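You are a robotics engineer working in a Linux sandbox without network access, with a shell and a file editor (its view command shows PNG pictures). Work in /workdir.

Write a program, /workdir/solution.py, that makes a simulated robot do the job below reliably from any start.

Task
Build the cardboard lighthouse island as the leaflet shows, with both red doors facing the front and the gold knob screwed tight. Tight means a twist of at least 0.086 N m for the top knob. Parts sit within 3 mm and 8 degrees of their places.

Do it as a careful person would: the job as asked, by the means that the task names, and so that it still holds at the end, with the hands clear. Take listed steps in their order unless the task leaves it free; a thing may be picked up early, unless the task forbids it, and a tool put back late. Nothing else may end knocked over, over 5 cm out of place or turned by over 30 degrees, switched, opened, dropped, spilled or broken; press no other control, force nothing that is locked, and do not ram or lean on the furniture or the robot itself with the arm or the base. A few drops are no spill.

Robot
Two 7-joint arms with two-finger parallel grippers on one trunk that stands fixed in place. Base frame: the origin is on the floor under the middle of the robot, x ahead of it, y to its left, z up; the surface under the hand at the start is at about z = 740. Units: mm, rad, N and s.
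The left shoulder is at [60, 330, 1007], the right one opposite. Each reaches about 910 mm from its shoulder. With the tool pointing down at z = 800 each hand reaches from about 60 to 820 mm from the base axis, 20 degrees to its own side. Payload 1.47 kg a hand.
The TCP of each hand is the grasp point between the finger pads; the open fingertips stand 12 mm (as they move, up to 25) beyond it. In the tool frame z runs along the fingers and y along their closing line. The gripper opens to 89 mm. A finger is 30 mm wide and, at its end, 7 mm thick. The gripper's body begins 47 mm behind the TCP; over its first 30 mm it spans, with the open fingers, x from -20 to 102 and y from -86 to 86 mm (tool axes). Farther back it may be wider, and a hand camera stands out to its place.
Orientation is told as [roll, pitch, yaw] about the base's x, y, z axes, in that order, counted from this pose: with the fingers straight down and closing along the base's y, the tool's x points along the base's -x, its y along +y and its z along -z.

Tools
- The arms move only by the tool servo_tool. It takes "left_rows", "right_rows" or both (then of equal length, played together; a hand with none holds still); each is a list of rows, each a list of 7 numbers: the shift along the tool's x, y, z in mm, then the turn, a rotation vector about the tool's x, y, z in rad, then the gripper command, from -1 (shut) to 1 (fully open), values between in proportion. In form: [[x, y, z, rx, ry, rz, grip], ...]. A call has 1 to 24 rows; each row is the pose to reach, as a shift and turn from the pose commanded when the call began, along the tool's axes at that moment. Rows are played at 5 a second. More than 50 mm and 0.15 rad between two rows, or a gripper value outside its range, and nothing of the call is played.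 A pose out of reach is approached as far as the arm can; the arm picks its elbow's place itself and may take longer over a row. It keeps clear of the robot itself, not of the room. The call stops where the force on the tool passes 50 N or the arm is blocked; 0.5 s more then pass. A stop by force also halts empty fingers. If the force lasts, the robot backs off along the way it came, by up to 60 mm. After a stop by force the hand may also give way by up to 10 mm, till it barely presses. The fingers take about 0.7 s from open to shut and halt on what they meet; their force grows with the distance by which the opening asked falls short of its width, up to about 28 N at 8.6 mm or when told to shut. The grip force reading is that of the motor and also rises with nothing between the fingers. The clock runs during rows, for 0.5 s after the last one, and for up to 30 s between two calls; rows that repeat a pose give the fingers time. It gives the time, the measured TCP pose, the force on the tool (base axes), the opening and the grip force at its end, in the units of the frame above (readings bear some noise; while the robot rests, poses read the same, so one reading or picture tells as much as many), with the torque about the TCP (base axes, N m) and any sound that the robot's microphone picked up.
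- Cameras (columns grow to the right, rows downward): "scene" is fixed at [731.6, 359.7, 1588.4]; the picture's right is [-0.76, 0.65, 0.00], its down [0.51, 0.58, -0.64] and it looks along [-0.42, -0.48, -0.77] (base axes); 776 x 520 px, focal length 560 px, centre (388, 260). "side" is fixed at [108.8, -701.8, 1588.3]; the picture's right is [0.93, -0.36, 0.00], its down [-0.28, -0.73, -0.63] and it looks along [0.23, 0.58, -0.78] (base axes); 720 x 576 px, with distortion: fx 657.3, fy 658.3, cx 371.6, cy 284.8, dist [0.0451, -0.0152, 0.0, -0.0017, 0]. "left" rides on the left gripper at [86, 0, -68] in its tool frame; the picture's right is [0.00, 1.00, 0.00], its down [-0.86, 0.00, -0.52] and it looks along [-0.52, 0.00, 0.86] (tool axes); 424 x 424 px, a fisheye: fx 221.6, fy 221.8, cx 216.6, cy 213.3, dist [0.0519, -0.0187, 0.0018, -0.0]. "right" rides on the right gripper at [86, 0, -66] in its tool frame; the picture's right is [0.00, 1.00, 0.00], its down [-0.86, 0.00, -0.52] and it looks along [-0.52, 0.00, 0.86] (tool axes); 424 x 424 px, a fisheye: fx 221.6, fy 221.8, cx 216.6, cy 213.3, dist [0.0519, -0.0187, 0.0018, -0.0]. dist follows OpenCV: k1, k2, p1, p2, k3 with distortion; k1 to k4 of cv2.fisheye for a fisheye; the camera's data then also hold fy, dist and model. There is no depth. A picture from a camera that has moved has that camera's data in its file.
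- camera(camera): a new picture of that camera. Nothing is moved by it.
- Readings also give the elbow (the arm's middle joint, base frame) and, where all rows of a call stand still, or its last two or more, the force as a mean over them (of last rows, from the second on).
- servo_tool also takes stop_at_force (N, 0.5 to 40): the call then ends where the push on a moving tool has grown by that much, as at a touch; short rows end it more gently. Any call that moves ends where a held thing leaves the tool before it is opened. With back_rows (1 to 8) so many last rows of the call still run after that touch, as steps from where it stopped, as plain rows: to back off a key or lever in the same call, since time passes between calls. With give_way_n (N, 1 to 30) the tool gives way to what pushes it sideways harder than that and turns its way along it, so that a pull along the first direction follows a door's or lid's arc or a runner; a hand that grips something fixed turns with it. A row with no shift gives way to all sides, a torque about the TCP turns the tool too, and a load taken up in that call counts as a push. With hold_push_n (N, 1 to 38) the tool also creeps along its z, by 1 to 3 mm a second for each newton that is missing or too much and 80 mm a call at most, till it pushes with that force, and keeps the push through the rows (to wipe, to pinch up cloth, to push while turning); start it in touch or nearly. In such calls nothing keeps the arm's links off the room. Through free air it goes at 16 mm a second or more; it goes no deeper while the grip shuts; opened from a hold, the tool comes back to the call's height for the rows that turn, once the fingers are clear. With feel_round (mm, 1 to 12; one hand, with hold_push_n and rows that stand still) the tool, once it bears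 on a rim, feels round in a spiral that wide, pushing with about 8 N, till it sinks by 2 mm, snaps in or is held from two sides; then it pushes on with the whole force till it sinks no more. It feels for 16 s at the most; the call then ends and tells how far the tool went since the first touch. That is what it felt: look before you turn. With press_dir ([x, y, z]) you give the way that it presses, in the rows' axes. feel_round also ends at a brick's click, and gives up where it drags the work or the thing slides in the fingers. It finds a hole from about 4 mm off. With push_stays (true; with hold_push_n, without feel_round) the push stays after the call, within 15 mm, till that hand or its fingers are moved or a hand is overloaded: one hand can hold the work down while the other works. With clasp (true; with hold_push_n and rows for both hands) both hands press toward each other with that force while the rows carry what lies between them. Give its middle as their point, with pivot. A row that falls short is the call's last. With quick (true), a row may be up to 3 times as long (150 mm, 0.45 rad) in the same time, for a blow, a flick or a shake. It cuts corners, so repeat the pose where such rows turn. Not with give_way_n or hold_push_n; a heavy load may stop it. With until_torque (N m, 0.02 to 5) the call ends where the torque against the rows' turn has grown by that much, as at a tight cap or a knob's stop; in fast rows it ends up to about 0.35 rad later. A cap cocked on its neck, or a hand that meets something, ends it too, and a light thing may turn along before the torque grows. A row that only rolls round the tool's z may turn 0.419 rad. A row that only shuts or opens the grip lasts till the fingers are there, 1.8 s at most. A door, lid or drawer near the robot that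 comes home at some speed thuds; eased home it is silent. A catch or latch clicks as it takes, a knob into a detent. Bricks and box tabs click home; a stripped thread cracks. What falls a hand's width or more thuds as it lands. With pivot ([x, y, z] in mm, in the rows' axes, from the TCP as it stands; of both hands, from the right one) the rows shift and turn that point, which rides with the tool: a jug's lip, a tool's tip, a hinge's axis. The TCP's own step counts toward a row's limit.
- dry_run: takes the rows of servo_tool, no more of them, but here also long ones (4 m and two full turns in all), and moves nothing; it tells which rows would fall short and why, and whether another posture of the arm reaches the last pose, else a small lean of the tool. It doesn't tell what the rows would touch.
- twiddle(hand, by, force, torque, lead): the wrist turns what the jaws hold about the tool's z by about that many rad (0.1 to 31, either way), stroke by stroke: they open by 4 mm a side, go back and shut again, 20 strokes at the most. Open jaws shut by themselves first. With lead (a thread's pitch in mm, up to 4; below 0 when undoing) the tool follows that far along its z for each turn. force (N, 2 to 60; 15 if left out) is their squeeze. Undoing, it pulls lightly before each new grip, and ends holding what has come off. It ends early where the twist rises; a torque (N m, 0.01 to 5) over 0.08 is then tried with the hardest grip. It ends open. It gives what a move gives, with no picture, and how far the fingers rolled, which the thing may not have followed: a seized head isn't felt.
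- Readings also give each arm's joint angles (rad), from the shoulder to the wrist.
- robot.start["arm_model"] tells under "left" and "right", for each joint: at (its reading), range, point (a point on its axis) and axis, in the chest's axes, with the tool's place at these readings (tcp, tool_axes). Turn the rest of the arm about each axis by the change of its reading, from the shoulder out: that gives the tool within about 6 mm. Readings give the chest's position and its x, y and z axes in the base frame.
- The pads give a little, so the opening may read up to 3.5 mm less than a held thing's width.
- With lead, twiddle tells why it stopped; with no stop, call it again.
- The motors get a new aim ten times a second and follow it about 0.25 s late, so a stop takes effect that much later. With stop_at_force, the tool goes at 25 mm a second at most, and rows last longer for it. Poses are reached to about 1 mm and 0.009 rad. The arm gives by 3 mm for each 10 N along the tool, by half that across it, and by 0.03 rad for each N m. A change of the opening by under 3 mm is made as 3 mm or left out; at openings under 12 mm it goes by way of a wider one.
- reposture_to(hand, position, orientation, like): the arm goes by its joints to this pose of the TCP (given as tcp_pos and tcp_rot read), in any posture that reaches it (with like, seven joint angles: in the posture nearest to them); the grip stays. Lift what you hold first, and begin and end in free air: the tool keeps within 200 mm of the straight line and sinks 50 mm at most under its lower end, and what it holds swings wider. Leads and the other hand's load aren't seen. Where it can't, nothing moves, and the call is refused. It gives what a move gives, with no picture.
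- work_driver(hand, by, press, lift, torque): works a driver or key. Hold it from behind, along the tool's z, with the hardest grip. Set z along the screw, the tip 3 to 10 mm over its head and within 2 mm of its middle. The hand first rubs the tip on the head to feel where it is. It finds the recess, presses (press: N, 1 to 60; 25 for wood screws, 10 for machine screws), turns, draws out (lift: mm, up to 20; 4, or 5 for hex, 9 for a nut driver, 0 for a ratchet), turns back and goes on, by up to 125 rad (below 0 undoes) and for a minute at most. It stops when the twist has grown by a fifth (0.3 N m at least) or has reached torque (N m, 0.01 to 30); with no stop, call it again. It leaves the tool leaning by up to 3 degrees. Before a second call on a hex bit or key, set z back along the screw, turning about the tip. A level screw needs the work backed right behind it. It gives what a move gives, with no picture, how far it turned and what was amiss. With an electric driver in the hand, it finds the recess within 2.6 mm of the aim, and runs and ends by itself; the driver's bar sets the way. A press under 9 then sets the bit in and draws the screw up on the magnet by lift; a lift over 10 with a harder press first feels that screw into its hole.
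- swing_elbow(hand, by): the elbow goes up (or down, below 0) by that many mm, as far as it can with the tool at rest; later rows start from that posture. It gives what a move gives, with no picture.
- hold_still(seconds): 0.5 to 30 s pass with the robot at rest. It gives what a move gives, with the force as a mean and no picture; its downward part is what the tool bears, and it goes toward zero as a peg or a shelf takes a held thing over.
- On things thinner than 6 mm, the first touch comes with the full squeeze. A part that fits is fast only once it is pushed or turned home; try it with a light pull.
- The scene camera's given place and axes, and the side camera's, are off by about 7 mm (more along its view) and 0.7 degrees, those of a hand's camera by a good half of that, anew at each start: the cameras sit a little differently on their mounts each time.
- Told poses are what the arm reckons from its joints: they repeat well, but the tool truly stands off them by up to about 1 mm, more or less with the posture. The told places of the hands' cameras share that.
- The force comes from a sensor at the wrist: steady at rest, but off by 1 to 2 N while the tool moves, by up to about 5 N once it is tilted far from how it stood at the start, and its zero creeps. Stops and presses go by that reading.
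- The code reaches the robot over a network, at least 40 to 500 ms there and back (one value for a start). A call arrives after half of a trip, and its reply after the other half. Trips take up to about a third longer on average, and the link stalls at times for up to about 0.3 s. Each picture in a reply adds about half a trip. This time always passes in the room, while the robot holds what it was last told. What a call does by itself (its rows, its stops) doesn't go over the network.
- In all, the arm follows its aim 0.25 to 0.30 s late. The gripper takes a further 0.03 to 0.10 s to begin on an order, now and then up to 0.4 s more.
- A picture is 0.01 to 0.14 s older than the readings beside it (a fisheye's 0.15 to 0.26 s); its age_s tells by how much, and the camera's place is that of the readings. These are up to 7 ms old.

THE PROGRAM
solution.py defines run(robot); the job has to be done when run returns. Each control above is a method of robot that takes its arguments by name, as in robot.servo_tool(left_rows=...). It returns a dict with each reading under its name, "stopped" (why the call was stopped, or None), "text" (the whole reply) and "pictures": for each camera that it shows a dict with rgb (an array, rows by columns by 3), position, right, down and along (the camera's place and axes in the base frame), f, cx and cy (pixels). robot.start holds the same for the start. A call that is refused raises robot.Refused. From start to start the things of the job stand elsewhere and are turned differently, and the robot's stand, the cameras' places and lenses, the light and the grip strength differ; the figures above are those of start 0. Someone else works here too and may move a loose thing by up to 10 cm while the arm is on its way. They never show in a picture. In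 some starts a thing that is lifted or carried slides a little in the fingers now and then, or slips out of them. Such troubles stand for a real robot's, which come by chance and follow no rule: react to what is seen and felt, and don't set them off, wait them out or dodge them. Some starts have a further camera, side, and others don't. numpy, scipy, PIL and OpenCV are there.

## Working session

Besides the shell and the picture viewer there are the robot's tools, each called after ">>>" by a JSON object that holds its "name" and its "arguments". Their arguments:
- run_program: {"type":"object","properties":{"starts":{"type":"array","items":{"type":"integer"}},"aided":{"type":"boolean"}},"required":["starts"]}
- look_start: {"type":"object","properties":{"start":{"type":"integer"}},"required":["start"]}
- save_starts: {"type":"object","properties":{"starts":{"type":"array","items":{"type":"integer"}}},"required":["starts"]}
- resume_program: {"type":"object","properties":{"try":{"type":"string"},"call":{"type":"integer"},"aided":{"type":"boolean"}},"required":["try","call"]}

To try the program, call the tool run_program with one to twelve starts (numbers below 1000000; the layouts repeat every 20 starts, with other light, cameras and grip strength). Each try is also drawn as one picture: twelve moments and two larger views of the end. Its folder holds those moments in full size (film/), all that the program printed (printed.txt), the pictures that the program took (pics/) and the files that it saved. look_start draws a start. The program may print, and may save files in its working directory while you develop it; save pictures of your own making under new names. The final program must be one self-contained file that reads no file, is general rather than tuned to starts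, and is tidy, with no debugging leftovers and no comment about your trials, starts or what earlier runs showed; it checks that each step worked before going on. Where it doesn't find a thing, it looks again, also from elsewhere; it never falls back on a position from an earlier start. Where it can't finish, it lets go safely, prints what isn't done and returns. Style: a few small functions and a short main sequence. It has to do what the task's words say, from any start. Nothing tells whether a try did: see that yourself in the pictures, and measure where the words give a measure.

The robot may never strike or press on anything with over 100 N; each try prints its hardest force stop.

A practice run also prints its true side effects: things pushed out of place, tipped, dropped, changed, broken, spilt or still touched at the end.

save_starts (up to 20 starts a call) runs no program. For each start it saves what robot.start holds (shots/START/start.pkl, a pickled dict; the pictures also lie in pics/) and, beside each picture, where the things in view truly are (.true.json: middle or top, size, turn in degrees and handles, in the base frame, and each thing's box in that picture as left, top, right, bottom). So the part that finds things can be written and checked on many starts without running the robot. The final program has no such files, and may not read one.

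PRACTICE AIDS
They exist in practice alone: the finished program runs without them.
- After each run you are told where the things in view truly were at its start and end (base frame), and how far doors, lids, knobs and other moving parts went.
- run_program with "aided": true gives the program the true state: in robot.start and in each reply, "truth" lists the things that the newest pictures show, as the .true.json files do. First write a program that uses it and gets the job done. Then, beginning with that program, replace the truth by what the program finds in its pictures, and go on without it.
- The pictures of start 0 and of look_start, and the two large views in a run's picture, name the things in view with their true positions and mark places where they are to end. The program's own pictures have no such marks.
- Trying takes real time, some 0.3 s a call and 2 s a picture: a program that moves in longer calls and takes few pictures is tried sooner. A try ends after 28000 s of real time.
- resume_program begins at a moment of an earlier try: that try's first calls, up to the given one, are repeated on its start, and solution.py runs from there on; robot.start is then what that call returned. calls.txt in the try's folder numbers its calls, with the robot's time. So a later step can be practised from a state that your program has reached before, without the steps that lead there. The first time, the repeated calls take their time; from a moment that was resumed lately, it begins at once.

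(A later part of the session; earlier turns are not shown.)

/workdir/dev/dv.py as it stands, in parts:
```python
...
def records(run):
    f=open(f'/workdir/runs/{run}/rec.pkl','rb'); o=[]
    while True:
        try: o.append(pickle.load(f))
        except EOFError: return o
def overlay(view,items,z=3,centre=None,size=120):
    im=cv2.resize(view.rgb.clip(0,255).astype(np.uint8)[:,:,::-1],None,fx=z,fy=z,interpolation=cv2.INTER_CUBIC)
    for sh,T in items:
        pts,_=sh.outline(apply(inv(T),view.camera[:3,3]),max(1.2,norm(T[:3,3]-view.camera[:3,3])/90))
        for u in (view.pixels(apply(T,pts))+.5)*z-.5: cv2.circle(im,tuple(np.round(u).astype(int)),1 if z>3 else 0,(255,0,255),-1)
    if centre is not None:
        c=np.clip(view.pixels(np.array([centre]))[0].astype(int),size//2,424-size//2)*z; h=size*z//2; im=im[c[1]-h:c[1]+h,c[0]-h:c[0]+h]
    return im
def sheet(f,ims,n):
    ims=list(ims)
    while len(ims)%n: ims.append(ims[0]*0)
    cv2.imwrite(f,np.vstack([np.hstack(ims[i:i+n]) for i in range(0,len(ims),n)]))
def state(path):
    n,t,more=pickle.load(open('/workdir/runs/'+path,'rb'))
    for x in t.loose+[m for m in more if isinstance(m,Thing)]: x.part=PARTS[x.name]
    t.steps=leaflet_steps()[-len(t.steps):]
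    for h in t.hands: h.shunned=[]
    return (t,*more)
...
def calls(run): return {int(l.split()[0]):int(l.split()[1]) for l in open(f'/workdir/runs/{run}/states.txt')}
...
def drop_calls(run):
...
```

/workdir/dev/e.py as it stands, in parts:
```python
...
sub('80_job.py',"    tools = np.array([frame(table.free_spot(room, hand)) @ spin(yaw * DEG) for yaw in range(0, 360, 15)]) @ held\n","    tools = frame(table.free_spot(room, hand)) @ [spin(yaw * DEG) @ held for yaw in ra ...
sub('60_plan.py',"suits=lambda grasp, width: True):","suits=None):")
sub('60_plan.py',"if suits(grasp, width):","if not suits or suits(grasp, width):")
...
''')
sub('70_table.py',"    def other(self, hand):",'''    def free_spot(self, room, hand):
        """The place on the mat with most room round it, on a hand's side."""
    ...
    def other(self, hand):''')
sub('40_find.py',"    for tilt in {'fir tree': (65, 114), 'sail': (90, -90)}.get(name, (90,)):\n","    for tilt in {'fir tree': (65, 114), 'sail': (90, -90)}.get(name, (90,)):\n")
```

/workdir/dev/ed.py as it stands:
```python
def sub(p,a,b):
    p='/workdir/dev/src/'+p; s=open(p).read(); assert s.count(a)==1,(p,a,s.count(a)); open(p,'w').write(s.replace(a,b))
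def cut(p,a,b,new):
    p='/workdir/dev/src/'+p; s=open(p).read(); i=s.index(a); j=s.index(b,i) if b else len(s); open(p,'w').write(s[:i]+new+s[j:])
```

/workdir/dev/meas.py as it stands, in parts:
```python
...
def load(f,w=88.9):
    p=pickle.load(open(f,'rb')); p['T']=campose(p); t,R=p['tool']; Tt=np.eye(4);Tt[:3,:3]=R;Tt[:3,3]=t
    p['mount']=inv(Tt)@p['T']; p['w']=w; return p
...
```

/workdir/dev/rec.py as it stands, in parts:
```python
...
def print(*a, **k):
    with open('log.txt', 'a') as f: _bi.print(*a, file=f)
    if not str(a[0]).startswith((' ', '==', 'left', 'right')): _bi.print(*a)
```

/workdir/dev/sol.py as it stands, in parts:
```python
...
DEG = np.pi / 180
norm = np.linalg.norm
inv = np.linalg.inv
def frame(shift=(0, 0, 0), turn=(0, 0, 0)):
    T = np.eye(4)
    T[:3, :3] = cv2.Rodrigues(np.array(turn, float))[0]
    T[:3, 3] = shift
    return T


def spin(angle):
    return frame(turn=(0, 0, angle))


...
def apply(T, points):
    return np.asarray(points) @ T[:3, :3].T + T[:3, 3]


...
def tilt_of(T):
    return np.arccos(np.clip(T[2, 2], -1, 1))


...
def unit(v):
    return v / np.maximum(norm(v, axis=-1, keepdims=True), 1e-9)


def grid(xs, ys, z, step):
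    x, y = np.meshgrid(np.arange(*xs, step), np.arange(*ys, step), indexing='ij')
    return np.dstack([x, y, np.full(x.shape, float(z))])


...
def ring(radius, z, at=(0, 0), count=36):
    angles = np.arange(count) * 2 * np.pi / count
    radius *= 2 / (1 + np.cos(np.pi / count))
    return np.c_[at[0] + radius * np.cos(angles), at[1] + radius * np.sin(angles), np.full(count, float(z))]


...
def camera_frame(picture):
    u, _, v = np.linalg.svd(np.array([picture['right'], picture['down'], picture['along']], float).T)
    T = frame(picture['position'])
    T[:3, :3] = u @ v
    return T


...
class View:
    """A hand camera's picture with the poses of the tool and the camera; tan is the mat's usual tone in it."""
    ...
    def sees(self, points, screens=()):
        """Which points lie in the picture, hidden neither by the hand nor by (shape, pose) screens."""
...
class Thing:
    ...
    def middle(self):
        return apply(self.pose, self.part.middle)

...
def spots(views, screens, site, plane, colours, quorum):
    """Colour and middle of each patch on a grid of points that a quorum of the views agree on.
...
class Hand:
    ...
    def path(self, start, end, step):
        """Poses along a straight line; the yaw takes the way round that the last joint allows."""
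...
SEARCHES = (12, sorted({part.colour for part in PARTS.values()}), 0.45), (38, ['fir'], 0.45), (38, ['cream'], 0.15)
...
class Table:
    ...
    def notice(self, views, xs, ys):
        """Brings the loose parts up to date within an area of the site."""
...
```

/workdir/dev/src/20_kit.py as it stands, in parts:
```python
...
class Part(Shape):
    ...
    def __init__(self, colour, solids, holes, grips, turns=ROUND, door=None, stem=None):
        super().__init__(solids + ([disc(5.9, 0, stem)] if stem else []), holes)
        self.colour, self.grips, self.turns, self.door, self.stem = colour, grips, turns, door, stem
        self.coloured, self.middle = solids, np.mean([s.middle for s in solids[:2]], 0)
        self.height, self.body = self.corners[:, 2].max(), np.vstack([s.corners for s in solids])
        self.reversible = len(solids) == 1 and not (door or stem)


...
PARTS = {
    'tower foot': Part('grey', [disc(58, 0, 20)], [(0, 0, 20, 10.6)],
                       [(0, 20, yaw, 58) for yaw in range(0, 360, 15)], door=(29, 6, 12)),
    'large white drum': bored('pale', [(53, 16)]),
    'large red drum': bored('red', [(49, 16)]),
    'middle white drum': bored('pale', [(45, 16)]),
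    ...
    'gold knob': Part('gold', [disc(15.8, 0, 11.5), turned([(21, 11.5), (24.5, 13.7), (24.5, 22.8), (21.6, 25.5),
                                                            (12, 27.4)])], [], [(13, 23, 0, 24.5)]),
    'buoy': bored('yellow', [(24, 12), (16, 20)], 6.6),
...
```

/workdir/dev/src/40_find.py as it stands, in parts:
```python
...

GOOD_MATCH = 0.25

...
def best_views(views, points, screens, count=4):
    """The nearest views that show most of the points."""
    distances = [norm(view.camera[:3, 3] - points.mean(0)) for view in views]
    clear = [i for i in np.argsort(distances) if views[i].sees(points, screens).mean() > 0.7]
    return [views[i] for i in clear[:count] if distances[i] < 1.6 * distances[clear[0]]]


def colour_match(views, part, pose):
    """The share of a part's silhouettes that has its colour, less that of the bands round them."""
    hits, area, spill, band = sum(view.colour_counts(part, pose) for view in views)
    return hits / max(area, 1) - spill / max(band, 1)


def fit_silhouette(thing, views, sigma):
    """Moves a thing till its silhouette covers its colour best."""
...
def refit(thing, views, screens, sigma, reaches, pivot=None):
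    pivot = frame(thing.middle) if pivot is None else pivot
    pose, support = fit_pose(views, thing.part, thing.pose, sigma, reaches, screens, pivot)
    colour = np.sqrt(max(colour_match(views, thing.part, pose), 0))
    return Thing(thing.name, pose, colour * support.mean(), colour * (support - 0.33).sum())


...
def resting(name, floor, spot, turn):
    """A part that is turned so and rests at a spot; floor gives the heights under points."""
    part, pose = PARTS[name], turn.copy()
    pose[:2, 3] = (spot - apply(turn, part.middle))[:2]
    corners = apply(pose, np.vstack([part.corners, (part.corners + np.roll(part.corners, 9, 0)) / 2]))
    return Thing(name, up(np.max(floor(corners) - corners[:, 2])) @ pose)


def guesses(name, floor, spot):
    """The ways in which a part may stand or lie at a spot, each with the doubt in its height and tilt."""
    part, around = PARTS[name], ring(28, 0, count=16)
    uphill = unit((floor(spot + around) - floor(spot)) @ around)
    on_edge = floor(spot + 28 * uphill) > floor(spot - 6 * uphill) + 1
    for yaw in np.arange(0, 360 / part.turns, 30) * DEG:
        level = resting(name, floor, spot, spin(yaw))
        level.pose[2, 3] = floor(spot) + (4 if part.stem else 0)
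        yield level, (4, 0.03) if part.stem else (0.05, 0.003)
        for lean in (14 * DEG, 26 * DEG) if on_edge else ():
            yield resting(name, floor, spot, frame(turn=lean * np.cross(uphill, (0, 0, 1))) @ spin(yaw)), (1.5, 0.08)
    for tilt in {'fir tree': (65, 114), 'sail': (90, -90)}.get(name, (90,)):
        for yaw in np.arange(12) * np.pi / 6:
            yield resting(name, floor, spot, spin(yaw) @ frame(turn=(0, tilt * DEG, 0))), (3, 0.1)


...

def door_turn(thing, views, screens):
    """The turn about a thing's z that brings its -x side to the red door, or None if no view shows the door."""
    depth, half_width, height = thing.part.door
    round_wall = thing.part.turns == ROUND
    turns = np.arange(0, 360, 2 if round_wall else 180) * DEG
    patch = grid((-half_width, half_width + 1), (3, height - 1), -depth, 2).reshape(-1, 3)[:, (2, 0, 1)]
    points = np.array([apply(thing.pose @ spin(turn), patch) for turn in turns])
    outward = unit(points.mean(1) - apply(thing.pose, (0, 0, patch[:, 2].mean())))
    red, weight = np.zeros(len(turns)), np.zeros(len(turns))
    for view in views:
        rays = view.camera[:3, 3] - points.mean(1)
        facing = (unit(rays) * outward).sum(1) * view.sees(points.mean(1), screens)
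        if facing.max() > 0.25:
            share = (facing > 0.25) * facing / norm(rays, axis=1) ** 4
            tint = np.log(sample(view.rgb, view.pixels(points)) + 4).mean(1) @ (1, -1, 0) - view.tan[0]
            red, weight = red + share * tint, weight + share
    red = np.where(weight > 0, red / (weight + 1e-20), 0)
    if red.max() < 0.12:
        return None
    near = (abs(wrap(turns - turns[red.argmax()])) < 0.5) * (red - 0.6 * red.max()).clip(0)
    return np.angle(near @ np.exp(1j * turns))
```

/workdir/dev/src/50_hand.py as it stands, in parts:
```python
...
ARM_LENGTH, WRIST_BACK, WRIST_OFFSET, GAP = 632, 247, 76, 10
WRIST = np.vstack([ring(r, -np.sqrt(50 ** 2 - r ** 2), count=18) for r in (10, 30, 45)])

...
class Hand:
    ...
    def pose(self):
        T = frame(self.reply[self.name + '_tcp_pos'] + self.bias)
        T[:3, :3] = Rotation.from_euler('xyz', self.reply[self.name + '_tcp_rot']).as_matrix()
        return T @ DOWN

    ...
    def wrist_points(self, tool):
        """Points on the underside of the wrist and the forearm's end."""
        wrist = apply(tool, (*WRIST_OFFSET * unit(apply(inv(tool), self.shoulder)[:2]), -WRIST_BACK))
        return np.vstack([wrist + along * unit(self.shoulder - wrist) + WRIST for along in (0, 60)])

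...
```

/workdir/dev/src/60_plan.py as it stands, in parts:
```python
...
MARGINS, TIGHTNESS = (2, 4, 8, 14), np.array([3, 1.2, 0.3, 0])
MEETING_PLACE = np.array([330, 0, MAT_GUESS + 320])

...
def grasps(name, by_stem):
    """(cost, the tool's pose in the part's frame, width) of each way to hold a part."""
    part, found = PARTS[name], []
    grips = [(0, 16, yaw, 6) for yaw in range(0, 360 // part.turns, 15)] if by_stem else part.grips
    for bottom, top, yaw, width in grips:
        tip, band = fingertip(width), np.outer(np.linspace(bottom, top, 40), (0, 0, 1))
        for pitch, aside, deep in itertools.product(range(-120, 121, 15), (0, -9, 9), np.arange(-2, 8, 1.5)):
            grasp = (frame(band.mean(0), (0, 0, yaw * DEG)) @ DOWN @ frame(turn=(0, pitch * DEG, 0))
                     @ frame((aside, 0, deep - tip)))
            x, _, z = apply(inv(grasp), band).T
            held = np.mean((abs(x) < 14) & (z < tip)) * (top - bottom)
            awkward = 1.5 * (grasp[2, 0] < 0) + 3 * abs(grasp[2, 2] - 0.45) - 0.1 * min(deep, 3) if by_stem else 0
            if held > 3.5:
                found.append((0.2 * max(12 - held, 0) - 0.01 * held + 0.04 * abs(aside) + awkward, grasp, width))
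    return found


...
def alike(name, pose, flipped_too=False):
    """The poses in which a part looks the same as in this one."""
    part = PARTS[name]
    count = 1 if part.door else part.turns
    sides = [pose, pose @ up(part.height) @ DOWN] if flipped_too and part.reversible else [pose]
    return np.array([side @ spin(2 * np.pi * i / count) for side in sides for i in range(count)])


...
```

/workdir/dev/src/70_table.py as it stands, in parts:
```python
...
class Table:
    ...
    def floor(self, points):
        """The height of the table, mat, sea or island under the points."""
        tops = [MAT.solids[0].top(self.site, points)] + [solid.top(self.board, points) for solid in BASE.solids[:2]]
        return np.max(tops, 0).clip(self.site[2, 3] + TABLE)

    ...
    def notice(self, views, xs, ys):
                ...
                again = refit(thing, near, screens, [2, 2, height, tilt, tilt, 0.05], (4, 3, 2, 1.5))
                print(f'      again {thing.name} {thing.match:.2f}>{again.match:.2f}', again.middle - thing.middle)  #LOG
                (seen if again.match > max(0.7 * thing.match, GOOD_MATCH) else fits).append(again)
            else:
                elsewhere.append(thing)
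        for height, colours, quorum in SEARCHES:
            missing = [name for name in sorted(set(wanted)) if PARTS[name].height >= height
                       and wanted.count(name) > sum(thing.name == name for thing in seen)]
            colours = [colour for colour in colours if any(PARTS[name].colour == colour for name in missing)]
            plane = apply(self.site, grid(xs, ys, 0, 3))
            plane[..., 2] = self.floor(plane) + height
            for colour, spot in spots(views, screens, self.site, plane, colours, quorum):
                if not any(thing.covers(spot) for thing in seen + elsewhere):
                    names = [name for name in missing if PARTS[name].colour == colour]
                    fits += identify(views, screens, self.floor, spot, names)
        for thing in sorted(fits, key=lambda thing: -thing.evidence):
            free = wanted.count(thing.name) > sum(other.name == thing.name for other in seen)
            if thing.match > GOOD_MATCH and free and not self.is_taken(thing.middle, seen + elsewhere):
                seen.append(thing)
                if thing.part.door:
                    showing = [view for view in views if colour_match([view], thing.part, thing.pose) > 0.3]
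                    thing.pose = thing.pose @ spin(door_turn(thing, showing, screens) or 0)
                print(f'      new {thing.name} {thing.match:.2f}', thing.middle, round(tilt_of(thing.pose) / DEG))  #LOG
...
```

View /workdir/v/a.png

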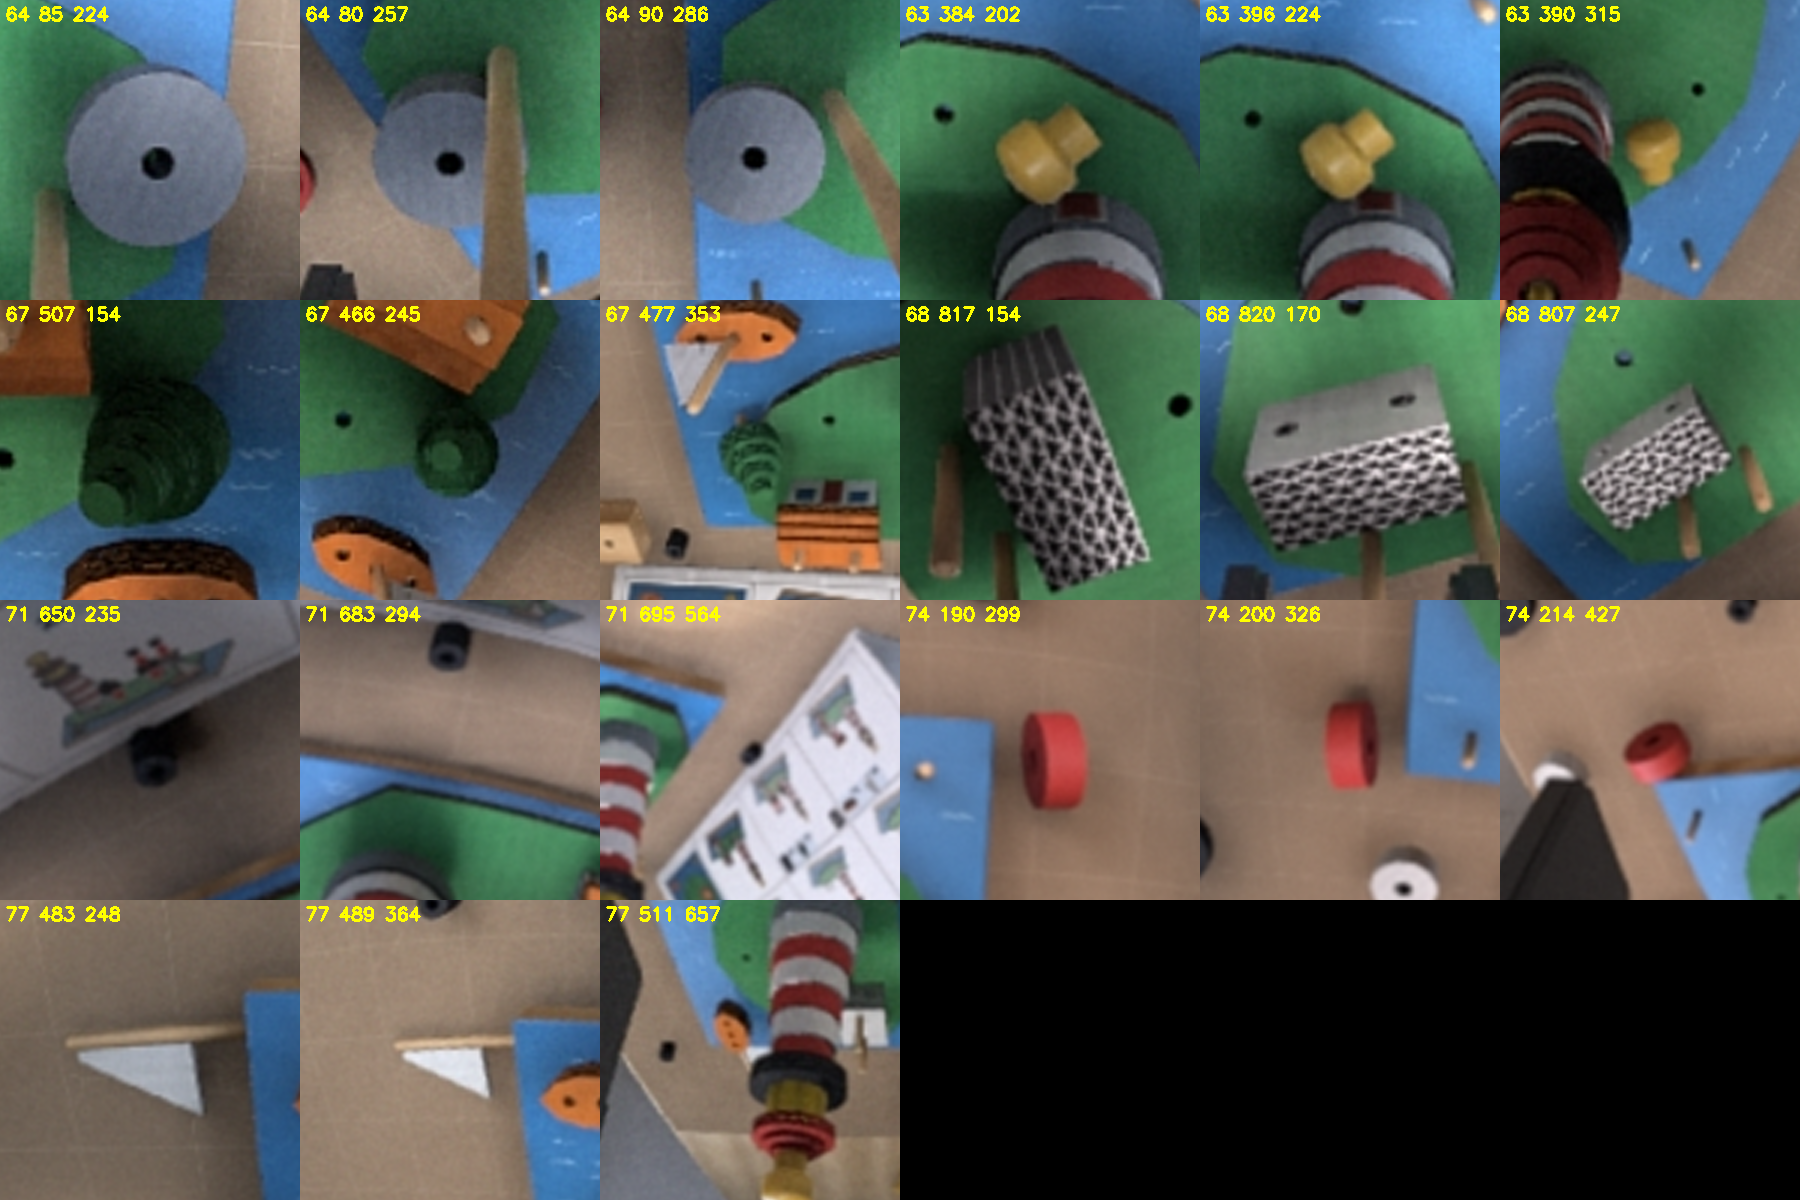

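```bash
cd /workdir/dev; cp -r src src_027; cat ed.py; python3 - <<'E'
from ed import *
# wrist
sub('50_hand.py','''WRIST = np.vstack([ring(r, -np.sqrt(50 ** 2 - r ** 2), count=18) for r in (10, 30, 45)])''',
'''WRIST = np.vstack([ring(r, -np.sqrt(50 ** 2 - r ** 2), count=count) for r, count in ((10, 5), (30, 10), (46, 16))])''')
sub('50_hand.py','''        return np.vstack([wrist + along * unit(self.shoulder - wrist) + WRIST for along in (0, 60)])''',
'''        back = unit(self.shoulder - wrist)
        middles = wrist + grid((0, 61), (-60, 61), 0, 60).reshape(-1, 3) @ [back, np.cross(back, (0, 0, 1)), back]
        return (middles[:, None] + WRIST).reshape(-1, 3)''')
# grasps
sub('60_plan.py','''itertools.product(range(-120, 121, 15), (0, -9, 9), np.arange(-2, 8, 1.5)):''',
'''itertools.product([*range(-120, 121, 15), -8, 8], (0, -9, 9, -16, 16), DEPTHS):''')
sub('60_plan.py','''MEETING_PLACE =''','''DEPTHS = -2, -0.7, 0.3, 1.3, 2.5, 4, 5.5, 7
MEETING_PLACE =''')
sub('20_kit.py','''[(13, 23, 0, 24.5)])''','''[(13, 23, 0, 24.5), (0, 8, 0, 15.8)])''')
cut('40_find.py','def guesses(','def door_turn','''def standing_guesses(name, floor, spot):
    """The ways in which a part may stand at a spot, level or over an edge, with the doubt in height and tilt."""
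    part, around = PARTS[name], ring(28, 0, count=16)
    uphill = unit((floor(spot + around) - floor(spot)) @ around)
    on_edge = floor(spot + 28 * uphill) > floor(spot - 6 * uphill) + 1
    for yaw in np.arange(0, 360 / part.turns, 30) * DEG:
        level = resting(name, floor, spot, spin(yaw))
        level.pose[2, 3] = floor(spot) + (4 if part.stem else 0)
        yield level, (4, 0.03) if part.stem else (0.05, 0.003)
        for lean in (14 * DEG, 26 * DEG) if on_edge else ():
            yield resting(name, floor, spot, frame(turn=lean * np.cross(uphill, (0, 0, 1))) @ spin(yaw)), (1.5, 0.08)


def fallen_guesses(name, floor, spot):
    """The ways in which a part may lean, lie or stand on its head at a spot."""
    part = PARTS[name]
    for tilt, roll in itertools.product((35, 65, 90, 115, 150, 180), range(0, 360 // part.turns, 90)):
        for yaw in range(0, 360 // part.turns if tilt == 180 else 360, 30) if tilt <= 90 or not part.plain else ():
            turn = spin(yaw * DEG) @ frame(turn=(0, tilt * DEG, 0)) @ spin(roll * DEG)
            yield resting(name, floor, spot, turn), (3, 0.12)


def best_fit(views, screens, guesses, count):
    """Fits so many of the guesses that cover their colour best; returns the best fit in a list, if there is one."""
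    scored = [(colour_match(views, thing.part, thing.pose), thing, doubt) for thing, doubt in guesses]
    fits = []
    for colour, thing, (height, tilt) in sorted(scored, key=lambda guess: -guess[0])[:count]:
        sigma = np.array([5, 5, height, tilt, tilt, 0.3])
        if colour > 0.15 and height > 2:
            fits.append(refit(fit_silhouette(thing, views, sigma), views, screens, sigma / 4, (3, 2, 1.5)))
        elif colour > 0.25:
            fits.append(refit(thing, views, screens, sigma, (5, 4, 3, 2, 1.5)))
    return sorted(fits, key=lambda thing: -thing.evidence)[:1]


def identify(views, screens, floor, spot, names, lost):
    """Fits of the named parts at a spot; if none of them stands there plainly, the lost ones may have fallen."""
    views, fits = best_views(views, ring(15, spot[2], spot, 8), screens), []
    for name in names if views else ():
        fits += best_fit(views, screens, standing_guesses(name, floor, spot), 3)
    for name in lost if views and all(thing.match < SURE_MATCH for thing in fits) else ():
        fits += best_fit(views, screens, fallen_guesses(name, floor, spot), 5) if name in names else []
    return fits


''')
sub('40_find.py','GOOD_MATCH = 0.25','GOOD_MATCH, SURE_MATCH = 0.25, 0.55')
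sub('20_kit.py','''        self.reversible = len(solids) == 1 and not (door or stem)''','''        self.plain = len(solids) == 1 and not stem''')
sub('60_plan.py','flipped_too and part.reversible','flipped_too and part.plain and not part.door')
sub('70_table.py','''            colours = [colour for colour in colours if any(PARTS[name].colour == colour for name in missing)]
''','''            lost = [name for name in missing if wanted.count(name) > sum(thing.name == name for thing in seen + elsewhere)]
            colours = [colour for colour in colours if any(PARTS[name].colour == colour for name in missing)]
''')
sub('70_table.py','identify(views, screens, self.floor, spot, names)','identify(views, screens, self.floor, spot, names, lost)')
E
python3 build.py; grep -n "fingers did not\|fingers met" ../runs/02[4-7]*/log.txt | cut -c1-150
```

```text
def sub(p,a,b):
    p='/workdir/dev/src/'+p; s=open(p).read(); assert s.count(a)==1,(p,a,s.count(a)); open(p,'w').write(s.replace(a,b))
def cut(p,a,b,new):
    p='/workdir/dev/src/'+p; s=open(p).read(); i=s.index(a); j=s.index(b,i) if b else len(s); open(p,'w').write(s[:i]+new+s[j:])
1708 lines
../runs/027_start61/log.txt:395:Trouble with the chimney pot: the fingers met something beside the chimney pot.
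../runs/027_start61/log.txt:400:Trouble with the chimney pot: the fingers met something beside the chimney pot.
../runs/027_start68/log.txt:222:Trouble with the gallery disc: the fingers did not close on the gallery disc.
../runs/027_start77/log.txt:275:Trouble with the sail: the fingers did not close on the sail.
../runs/027_start77/log.txt:302:Trouble with the sail: the fingers did not close on the sail.
```

```bash
cd /workdir/dev; cat > mkdrops.py <<'E'
from dv import *
import os
os.makedirs('/tmp/drops',exist_ok=True)
for run in sys.argv[1:]:
    if not os.path.exists(f'/workdir/runs/{run}/states.txt'): continue
    C=calls(run); R=[r for r in records(run) if not isinstance(r[2],str)]
    for d in drop_calls(run):
        k=min(k for k,n in C.items() if n<d); t,=state(f'{run}/state_{k}.pkl'); name=t.steps[0].name
        h='left' if 'left_rows' in R[d][1] else 'right'
        first=next(i for i in range(C[k]+1,d) if R[i][0]=='servo_tool' and R[i][2][h+'_gripper_force']>5 and h+'_rows' in R[i][1]) if any(R[i][0]=='servo_tool' and R[i][2][h+'_gripper_force']>5 and h+'_rows' in R[i][1] for i in range(C[k]+1,d)) else d
        p=np.array(R[first][2][h+'_tcp_pos']); same=[x for x in t.loose if x.name==name]
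        if same: t.loose.remove(min(same,key=lambda x:norm(x.middle-p)))
        end=min([n for n in C.values() if n>d]+[len(R)])
        pics=[]
        for i in range(d,end):
            if R[i][0]=='camera':
                hn=R[i][1]['camera']; H=t.hands[hn=='right']; pic=R[i][2]['pictures'][hn]; op=next(R[j][2][hn+'_grip_width'] for j in range(i,0,-1) if hn+'_grip_width' in R[j][2])
                pics.append((i,(pic,camera_frame(pic)@inv(H.told_mount),H.mount,op,H.tan)))
        pickle.dump((t,name,np.array(R[d][2][h+'_tcp_pos']),pics[:8]),open(f'/tmp/drops/{run}_{d}.pkl','wb')); print(run,d,name,len(pics))
E
python3 mkdrops.py $(cd ../runs; ls -d 027_*) | wc -l
cat > t14.py <<'E'
from dv import *
import sol,os
sol.print=lambda *a,**k:None
ims=[]
files=sorted(glob.glob('/tmp/drops/*.pkl')); sel=sys.argv[2:]
for f in files:
    if sel and not any(s in f for s in sel): continue
    t,name,p,pics=pickle.load(open(f,'rb'))
    for x in t.loose: x.part=PARTS[x.name]
    old=list(t.loose); V=[View(*a) for i,a in pics]; t0=time.time()
    t.notice(V[:3],*np.add.outer(apply(inv(t.site),p)[:2],(-170,170)))
    new=[x for x in t.loose if all(norm(x.middle-o.middle)>5 or x.name!=o.name for o in old)]
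    print(f[11:-4],name,'|',[(x.name,round(x.match,2),x.middle.round().tolist(),round(tilt_of(x.pose)/DEG)) for x in new],round(time.time()-t0),flush=True)
    x=[x for x in new if x.name==name]
    if x:
        x=max(x,key=lambda x:x.match); v=min([v for v in V[:6] if v.sees(x.middle[None],t.screens)[0]] or V,key=lambda v:norm(v.camera[:3,3]-x.middle))
        im=overlay(v,[(x.part,x.pose)],z=2,centre=x.middle,size=110); cv2.putText(im,f'{f[20:-4]} {x.match:.2f} {tilt_of(x.pose)/DEG:.0f}',(3,15),0,.5,(0,255,255),1); ims.append(im)
sheet(f'/workdir/v/{sys.argv[1]}.png',ims,8)
E
(python3 t14.py a start61 start62 start63 start64 start66 start67 > /tmp/a.txt & python3 t14.py b start68 start69 start7 > /tmp/b.txt; wait); cat /tmp/a.txt /tmp/b.txt | cut -c10-250
```

```text
47
61_177 middle red drum | [('middle red drum', np.float64(0.77), [535.0, 46.0, 757.0], 2)] 2
61_221 small white drum | [('small white drum', np.float64(0.51), [607.0, 83.0, 757.0], 0)] 2
61_373 gold knob | [('buoy', np.float64(0.31), [470.0, -166.0, 760.0], 0), ('sail', np.float64(0.26), [622.0, -25.0, 829.0], 1)] 3
61_552 boat | [('boat', np.float64(0.62), [595.0, -111.0, 789.0], 0)] 2
61_671 fir tree | [('fir tree', np.float64(0.57), [640.0, -256.0, 763.0], 114)] 5
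61_696 fir tree | [('fir tree', np.float64(0.61), [449.0, -132.0, 764.0], 114)] 6
61_94 large white drum | [('large white drum', np.float64(0.65), [639.0, 169.0, 757.0], 0)] 1
62_158 middle white drum | [('middle white drum', np.float64(0.73), [515.0, 4.0, 789.0], 0)] 2
62_279 lantern drum | [('lantern drum', np.float64(0.66), [516.0, 6.0, 791.0], 0)] 2
62_337 gold knob | [] 2
62_91 large white drum | [('large white drum', np.float64(0.6), [539.0, 148.0, 767.0], 24)] 3
63_208 middle red drum | [('middle red drum', np.float64(0.75), [455.0, 43.0, 789.0], 1)] 2
63_366 gold knob | [('gold knob', np.float64(0.69), [450.0, -0.0, 793.0], 65)] 2
63_94 large white drum | [('large white drum', np.float64(0.26), [486.0, 193.0, 769.0], 68)] 2
64_71 tower foot | [('tower foot', np.float64(0.68), [525.0, 91.0, 791.0], 0)] 2
66_111 large white drum | [('large white drum', np.float64(0.7), [648.0, 185.0, 757.0], 0)] 1
66_208 small white drum | [('small white drum', np.float64(0.66), [601.0, 143.0, 757.0], 0)] 2
66_291 lantern drum | [('lantern drum', np.float64(0.65), [587.0, -155.0, 779.0], 0)] 1
67_322 buoy | [('buoy', np.float64(0.74), [341.0, 8.0, 760.0], 0)] 1
67_360 boat | [('boat', np.float64(0.68), [460.0, -131.0, 777.0], 0)] 2
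67_457 fir tree | [('fir tree', np.float64(0.37), [524.0, -126.0, 798.0], 26)] 4
68_146 large red drum | [('large red drum', np.float64(0.73), [431.0, 25.0, 789.0], 0)] 1
68_212 middle red drum | [('middle red drum', np.float64(0.67), [415.0, 118.0, 777.0], 0)] 2
68_311 gallery disc | [] 1
68_646 lantern drum | [('lantern drum', np.float64(0.68), [442.0, -28.0, 791.0], 0)] 2
68_783 cottage | [('cottage', np.float64(0.35), [494.0, -48.0, 806.0], 70)] 2
68_95 large white drum | [('large white drum', np.float64(0.69), [496.0, 153.0, 757.0], 0)] 2
69_192 middle red drum | [('middle red drum', np.float64(0.83), [384.0, -10.0, 766.0], 32)] 2
69_233 small white drum | [('small white drum', np.float64(0.71), [524.0, 27.0, 757.0], 0)] 2
69_363 gold knob | [('gold knob', np.float64(0.72), [448.0, -107.0, 793.0], 0)] 2
69_504 cottage roof | [('cottage roof', np.float64(0.66), [458.0, -337.0, 756.0], 0)] 1
69_579 chimney pot | [('chimney pot', np.float64(0.67), [457.0, -84.0, 789.0], 0)] 1
69_71 tower foot | [('tower foot', np.float64(0.76), [433.0, 31.0, 759.0], 0)] 1
71_203 small white drum | [('small white drum', np.float64(0.46), [429.0, 346.0, 757.0], 0)] 2
71_297 lantern drum | [('lantern drum', np.float64(0.61), [484.0, 46.0, 791.0], 0)] 1
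71_351 gold knob | [('gold knob', np.float64(0.69), [450.0, 107.0, 792.0], 67)] 2
71_459 cottage | [('cottage', np.float64(0.74), [424.0, -122.0, 761.0], 0)] 2
71_537 cottage roof | [('cottage roof', np.float64(0.52), [332.0, -260.0, 756.0], 0)] 2
71_641 chimney pot | [('chimney pot', np.float64(0.42), [612.0, 106.0, 760.0], 34)] 2
71_73 tower foot | [('tower foot', np.float64(0.66), [446.0, 219.0, 759.0], 0)] 2
74_176 middle red drum | [('middle red drum', np.float64(0.35), [490.0, 97.0, 768.0], 40)] 2
74_92 large white drum | [('large white drum', np.float64(0.7), [611.0, 128.0, 757.0], 0)] 2
77_182 small white drum | [('small white drum', np.float64(0.75), [552.0, 174.0, 757.0], 0)] 2
77_244 gallery disc | [('gallery disc', np.float64(0.73), [402.0, 237.0, 755.0], 0)] 1
77_327 gold knob | [('gold knob', np.float64(0.61), [407.0, -20.0, 762.0], 7)] 2
77_390 buoy | [('buoy', np.float64(0.66), [398.0, 89.0, 761.0], 0)] 1
77_469 sail | [('sail', np.float64(0.25), [459.0, -171.0, 753.0], 89)] 4
```

```bash
cd /workdir/v; python3 -c "
import cv2,numpy as np
cv2.imwrite('c.png',np.vstack([cv2.imread('a.png'),cv2.imread('b.png')]))"
```

```text
(no output)
```

View /workdir/v/c.png

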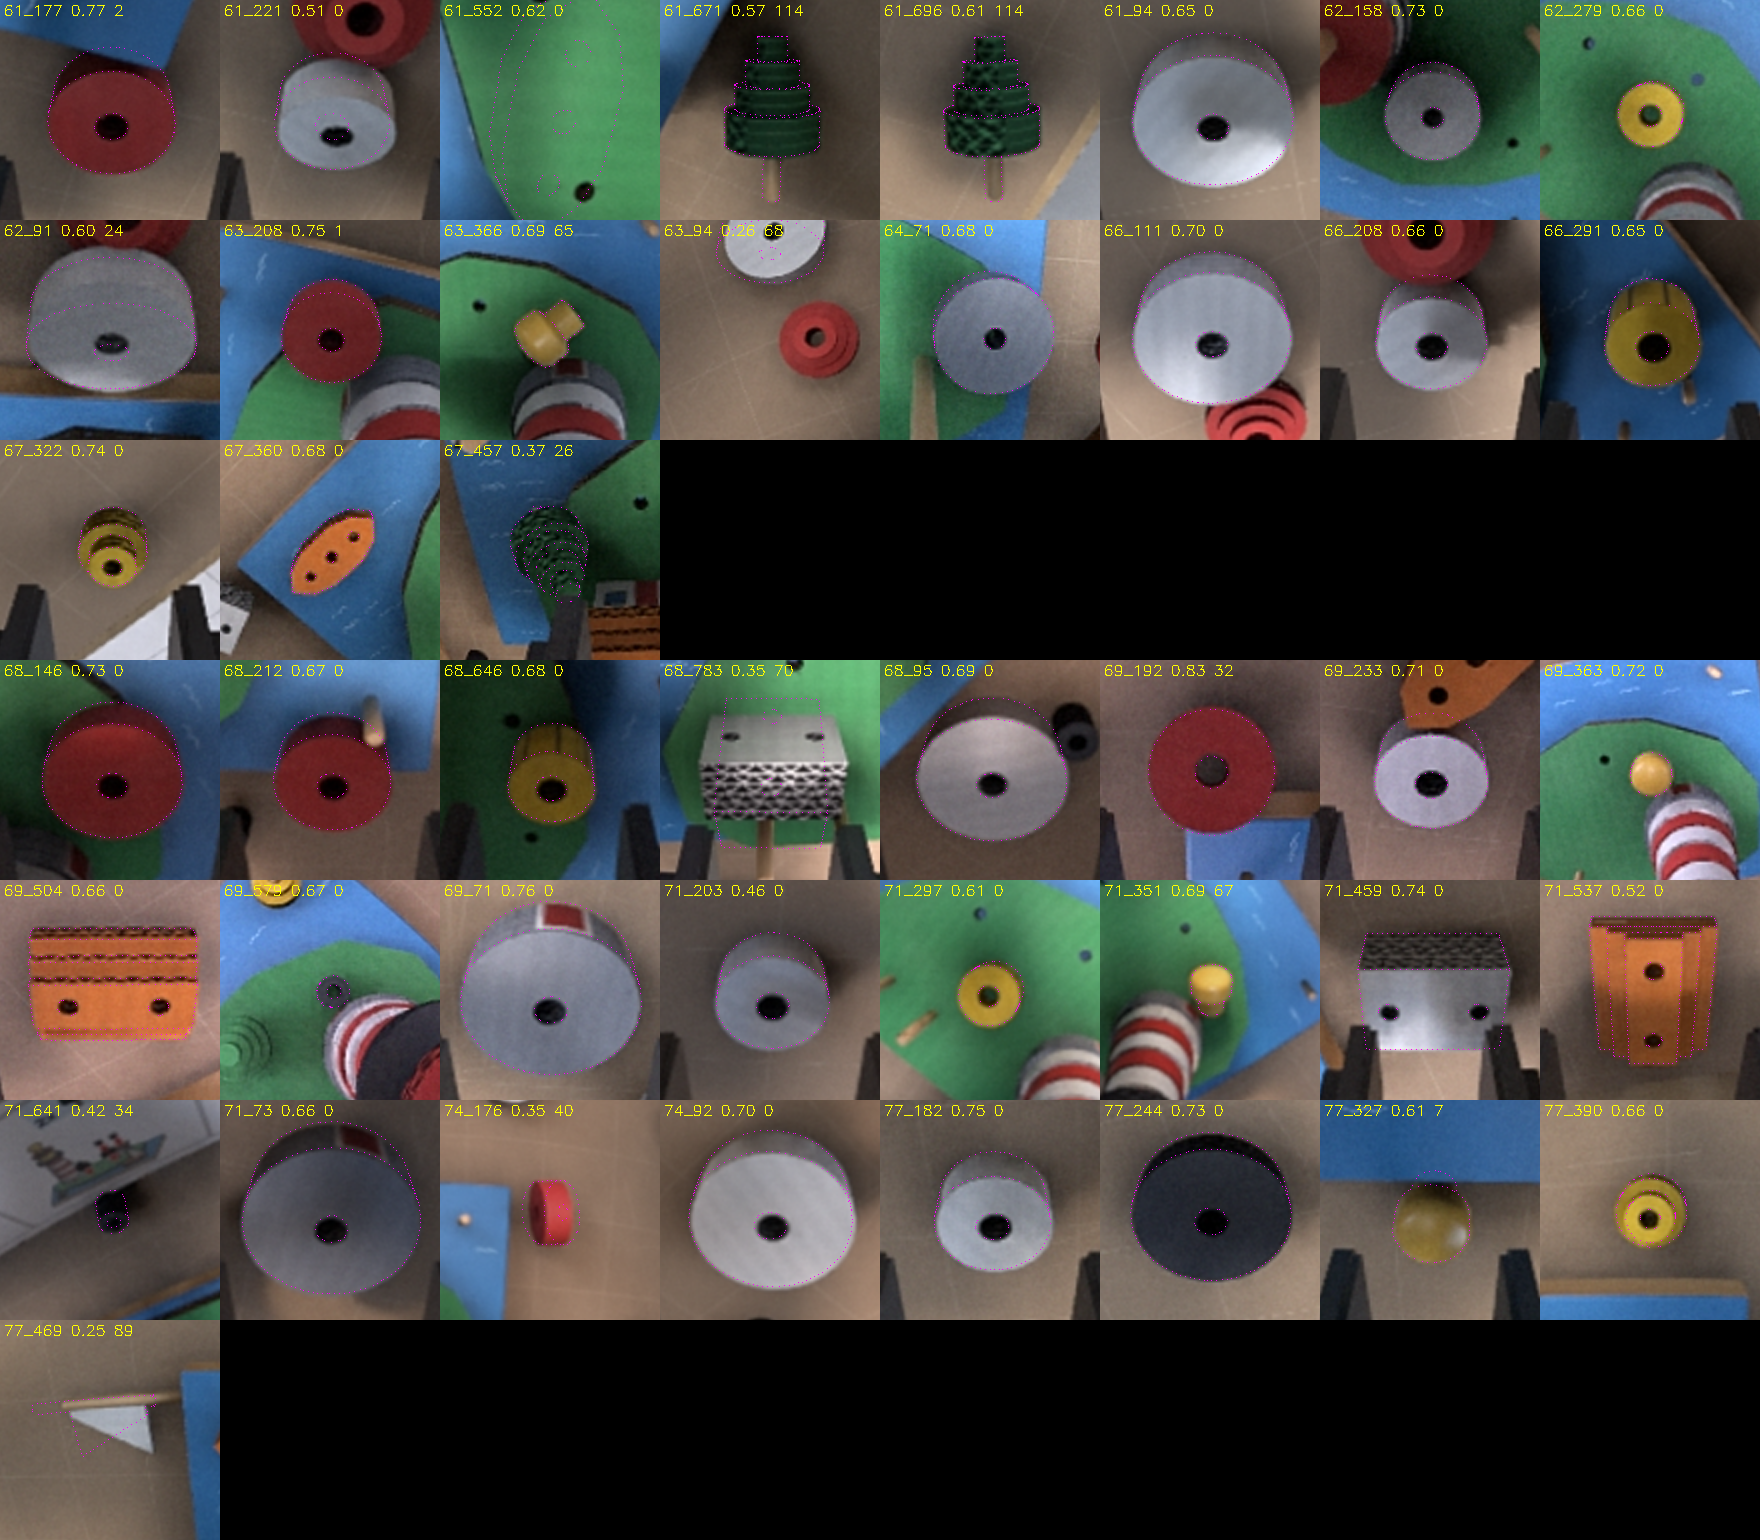

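```bash
cd /workdir/dev; cat > t15.py <<'E'
from dv import *
import sol
ims=[]
for f,c in (('027_start68_783',(496,-48)),('027_start74_176',(488,96)),('027_start77_469',(450,-160)),('027_start71_641',(612,106))):
    t,name,p,pics=pickle.load(open(f'/tmp/drops/{f}.pkl','rb')); V=[View(*a) for i,a in pics][:3]; part=PARTS[name]
    for height,colours,q in SEARCHES:
        if part.colour not in colours or part.height<height: continue
        plane=grid((c[0]-60,c[0]+60),(c[1]-60,c[1]+60),0,3); plane[...,2]=t.floor(plane)+height
        for col,spot in spots(V,t.screens,t.site,plane,[part.colour],q):
            views=best_views(V,ring(15,spot[2],spot,8),t.screens); print(f,height,spot,len(views))
            G=sorted([(colour_match(views,part,g.pose),i,g) for i,(g,_) in enumerate(fallen_guesses(name,t.floor,spot))],reverse=True)
            res=[]
            for r,(s,_,g) in enumerate(G[:30]):
                sg=np.array([5,5,3,.12,.12,.3]); a=fit_silhouette(g,views,sg); b=refit(a,views,t.screens,sg/4,(3,2,1.5))
                res.append((b.evidence,r,s,colour_match(views,part,a.pose),b))
            res.sort(key=lambda x:-x[0])
            for e,r,s,s2,b in res[:4]: print('   ',round(e),'rank',r,round(s,2),round(s2,2),round(b.match,2),b.middle,round(tilt_of(b.pose)/DEG))
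            b=res[0][-1]
            for v in V:
                im=overlay(v,[(part,b.pose)],z=3,centre=b.middle,size=80); ims.append(im)
                m=View.__new__(View); m.__dict__.update(v.__dict__); m.rgb=np.dstack([v.colours[part.colour]*255.]*3); ims.append(overlay(m,[(part,b.pose)],z=3,centre=b.middle,size=80))
sheet('/workdir/v/a.png',ims,6)
E
python3 t15.py
```

```text
027_start68_783 12 [489.63 -48.22 792.61] 3
    152 rank 11 0.49 0.74 0.57 [496.23 -47.82 798.46] 90
    152 rank 6 0.5 0.74 0.56 [496.22 -47.82 798.51] 90
    151 rank 10 0.49 0.74 0.56 [496.23 -47.82 798.43] 90
    151 rank 5 0.5 0.74 0.57 [496.18 -47.8  798.57] 90
027_start74_176 12 [486.44 101.11 760.91] 2
    93 rank 23 0.42 0.92 0.75 [490.32  95.27 769.68] 92
    92 rank 16 0.45 0.91 0.75 [490.38  95.18 769.8 ] 92
    90 rank 12 0.49 0.87 0.74 [490.2   95.22 769.49] 92
    90 rank 11 0.5 0.9 0.74 [490.19  95.28 769.32] 92
027_start77_469 12 [ 457.73 -160.23  761.11] 3
    80 rank 29 0.32 0.79 0.51 [ 459.37 -170.99  759.82] 72
    78 rank 8 0.35 0.73 0.53 [ 459.26 -171.23  754.43] 94
    61 rank 13 0.34 0.76 0.47 [ 459.02 -171.36  754.21] 96
    40 rank 27 0.32 0.62 0.36 [ 461.9  -166.48  768.06] 77
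027_start77_469 38 [ 456.35 -149.85  787.11] 3
    6 rank 17 0.31 0.55 0.23 [ 447.23 -152.63  753.37] 94
    -5 rank 4 0.39 0.54 0.23 [ 461.06 -152.44  753.27] 94
    -12 rank 21 0.3 0.49 0.18 [ 463.66 -153.07  751.56] 117
    -12 rank 11 0.34 0.52 0.2 [ 454.73 -150.42  758.71] 128
027_start71_641 12 [610.5  107.5  760.88] 3
    31 rank 5 0.44 0.56 0.41 [611.51 105.91 760.14] 34
    30 rank 1 0.47 0.56 0.4 [611.09 106.06 760.72] 31
    30 rank 0 0.49 0.57 0.41 [611.63 105.89 760.05] 34
    6 rank 7 0.43 0.52 0.26 [611.92 106.26 759.72] 66
```

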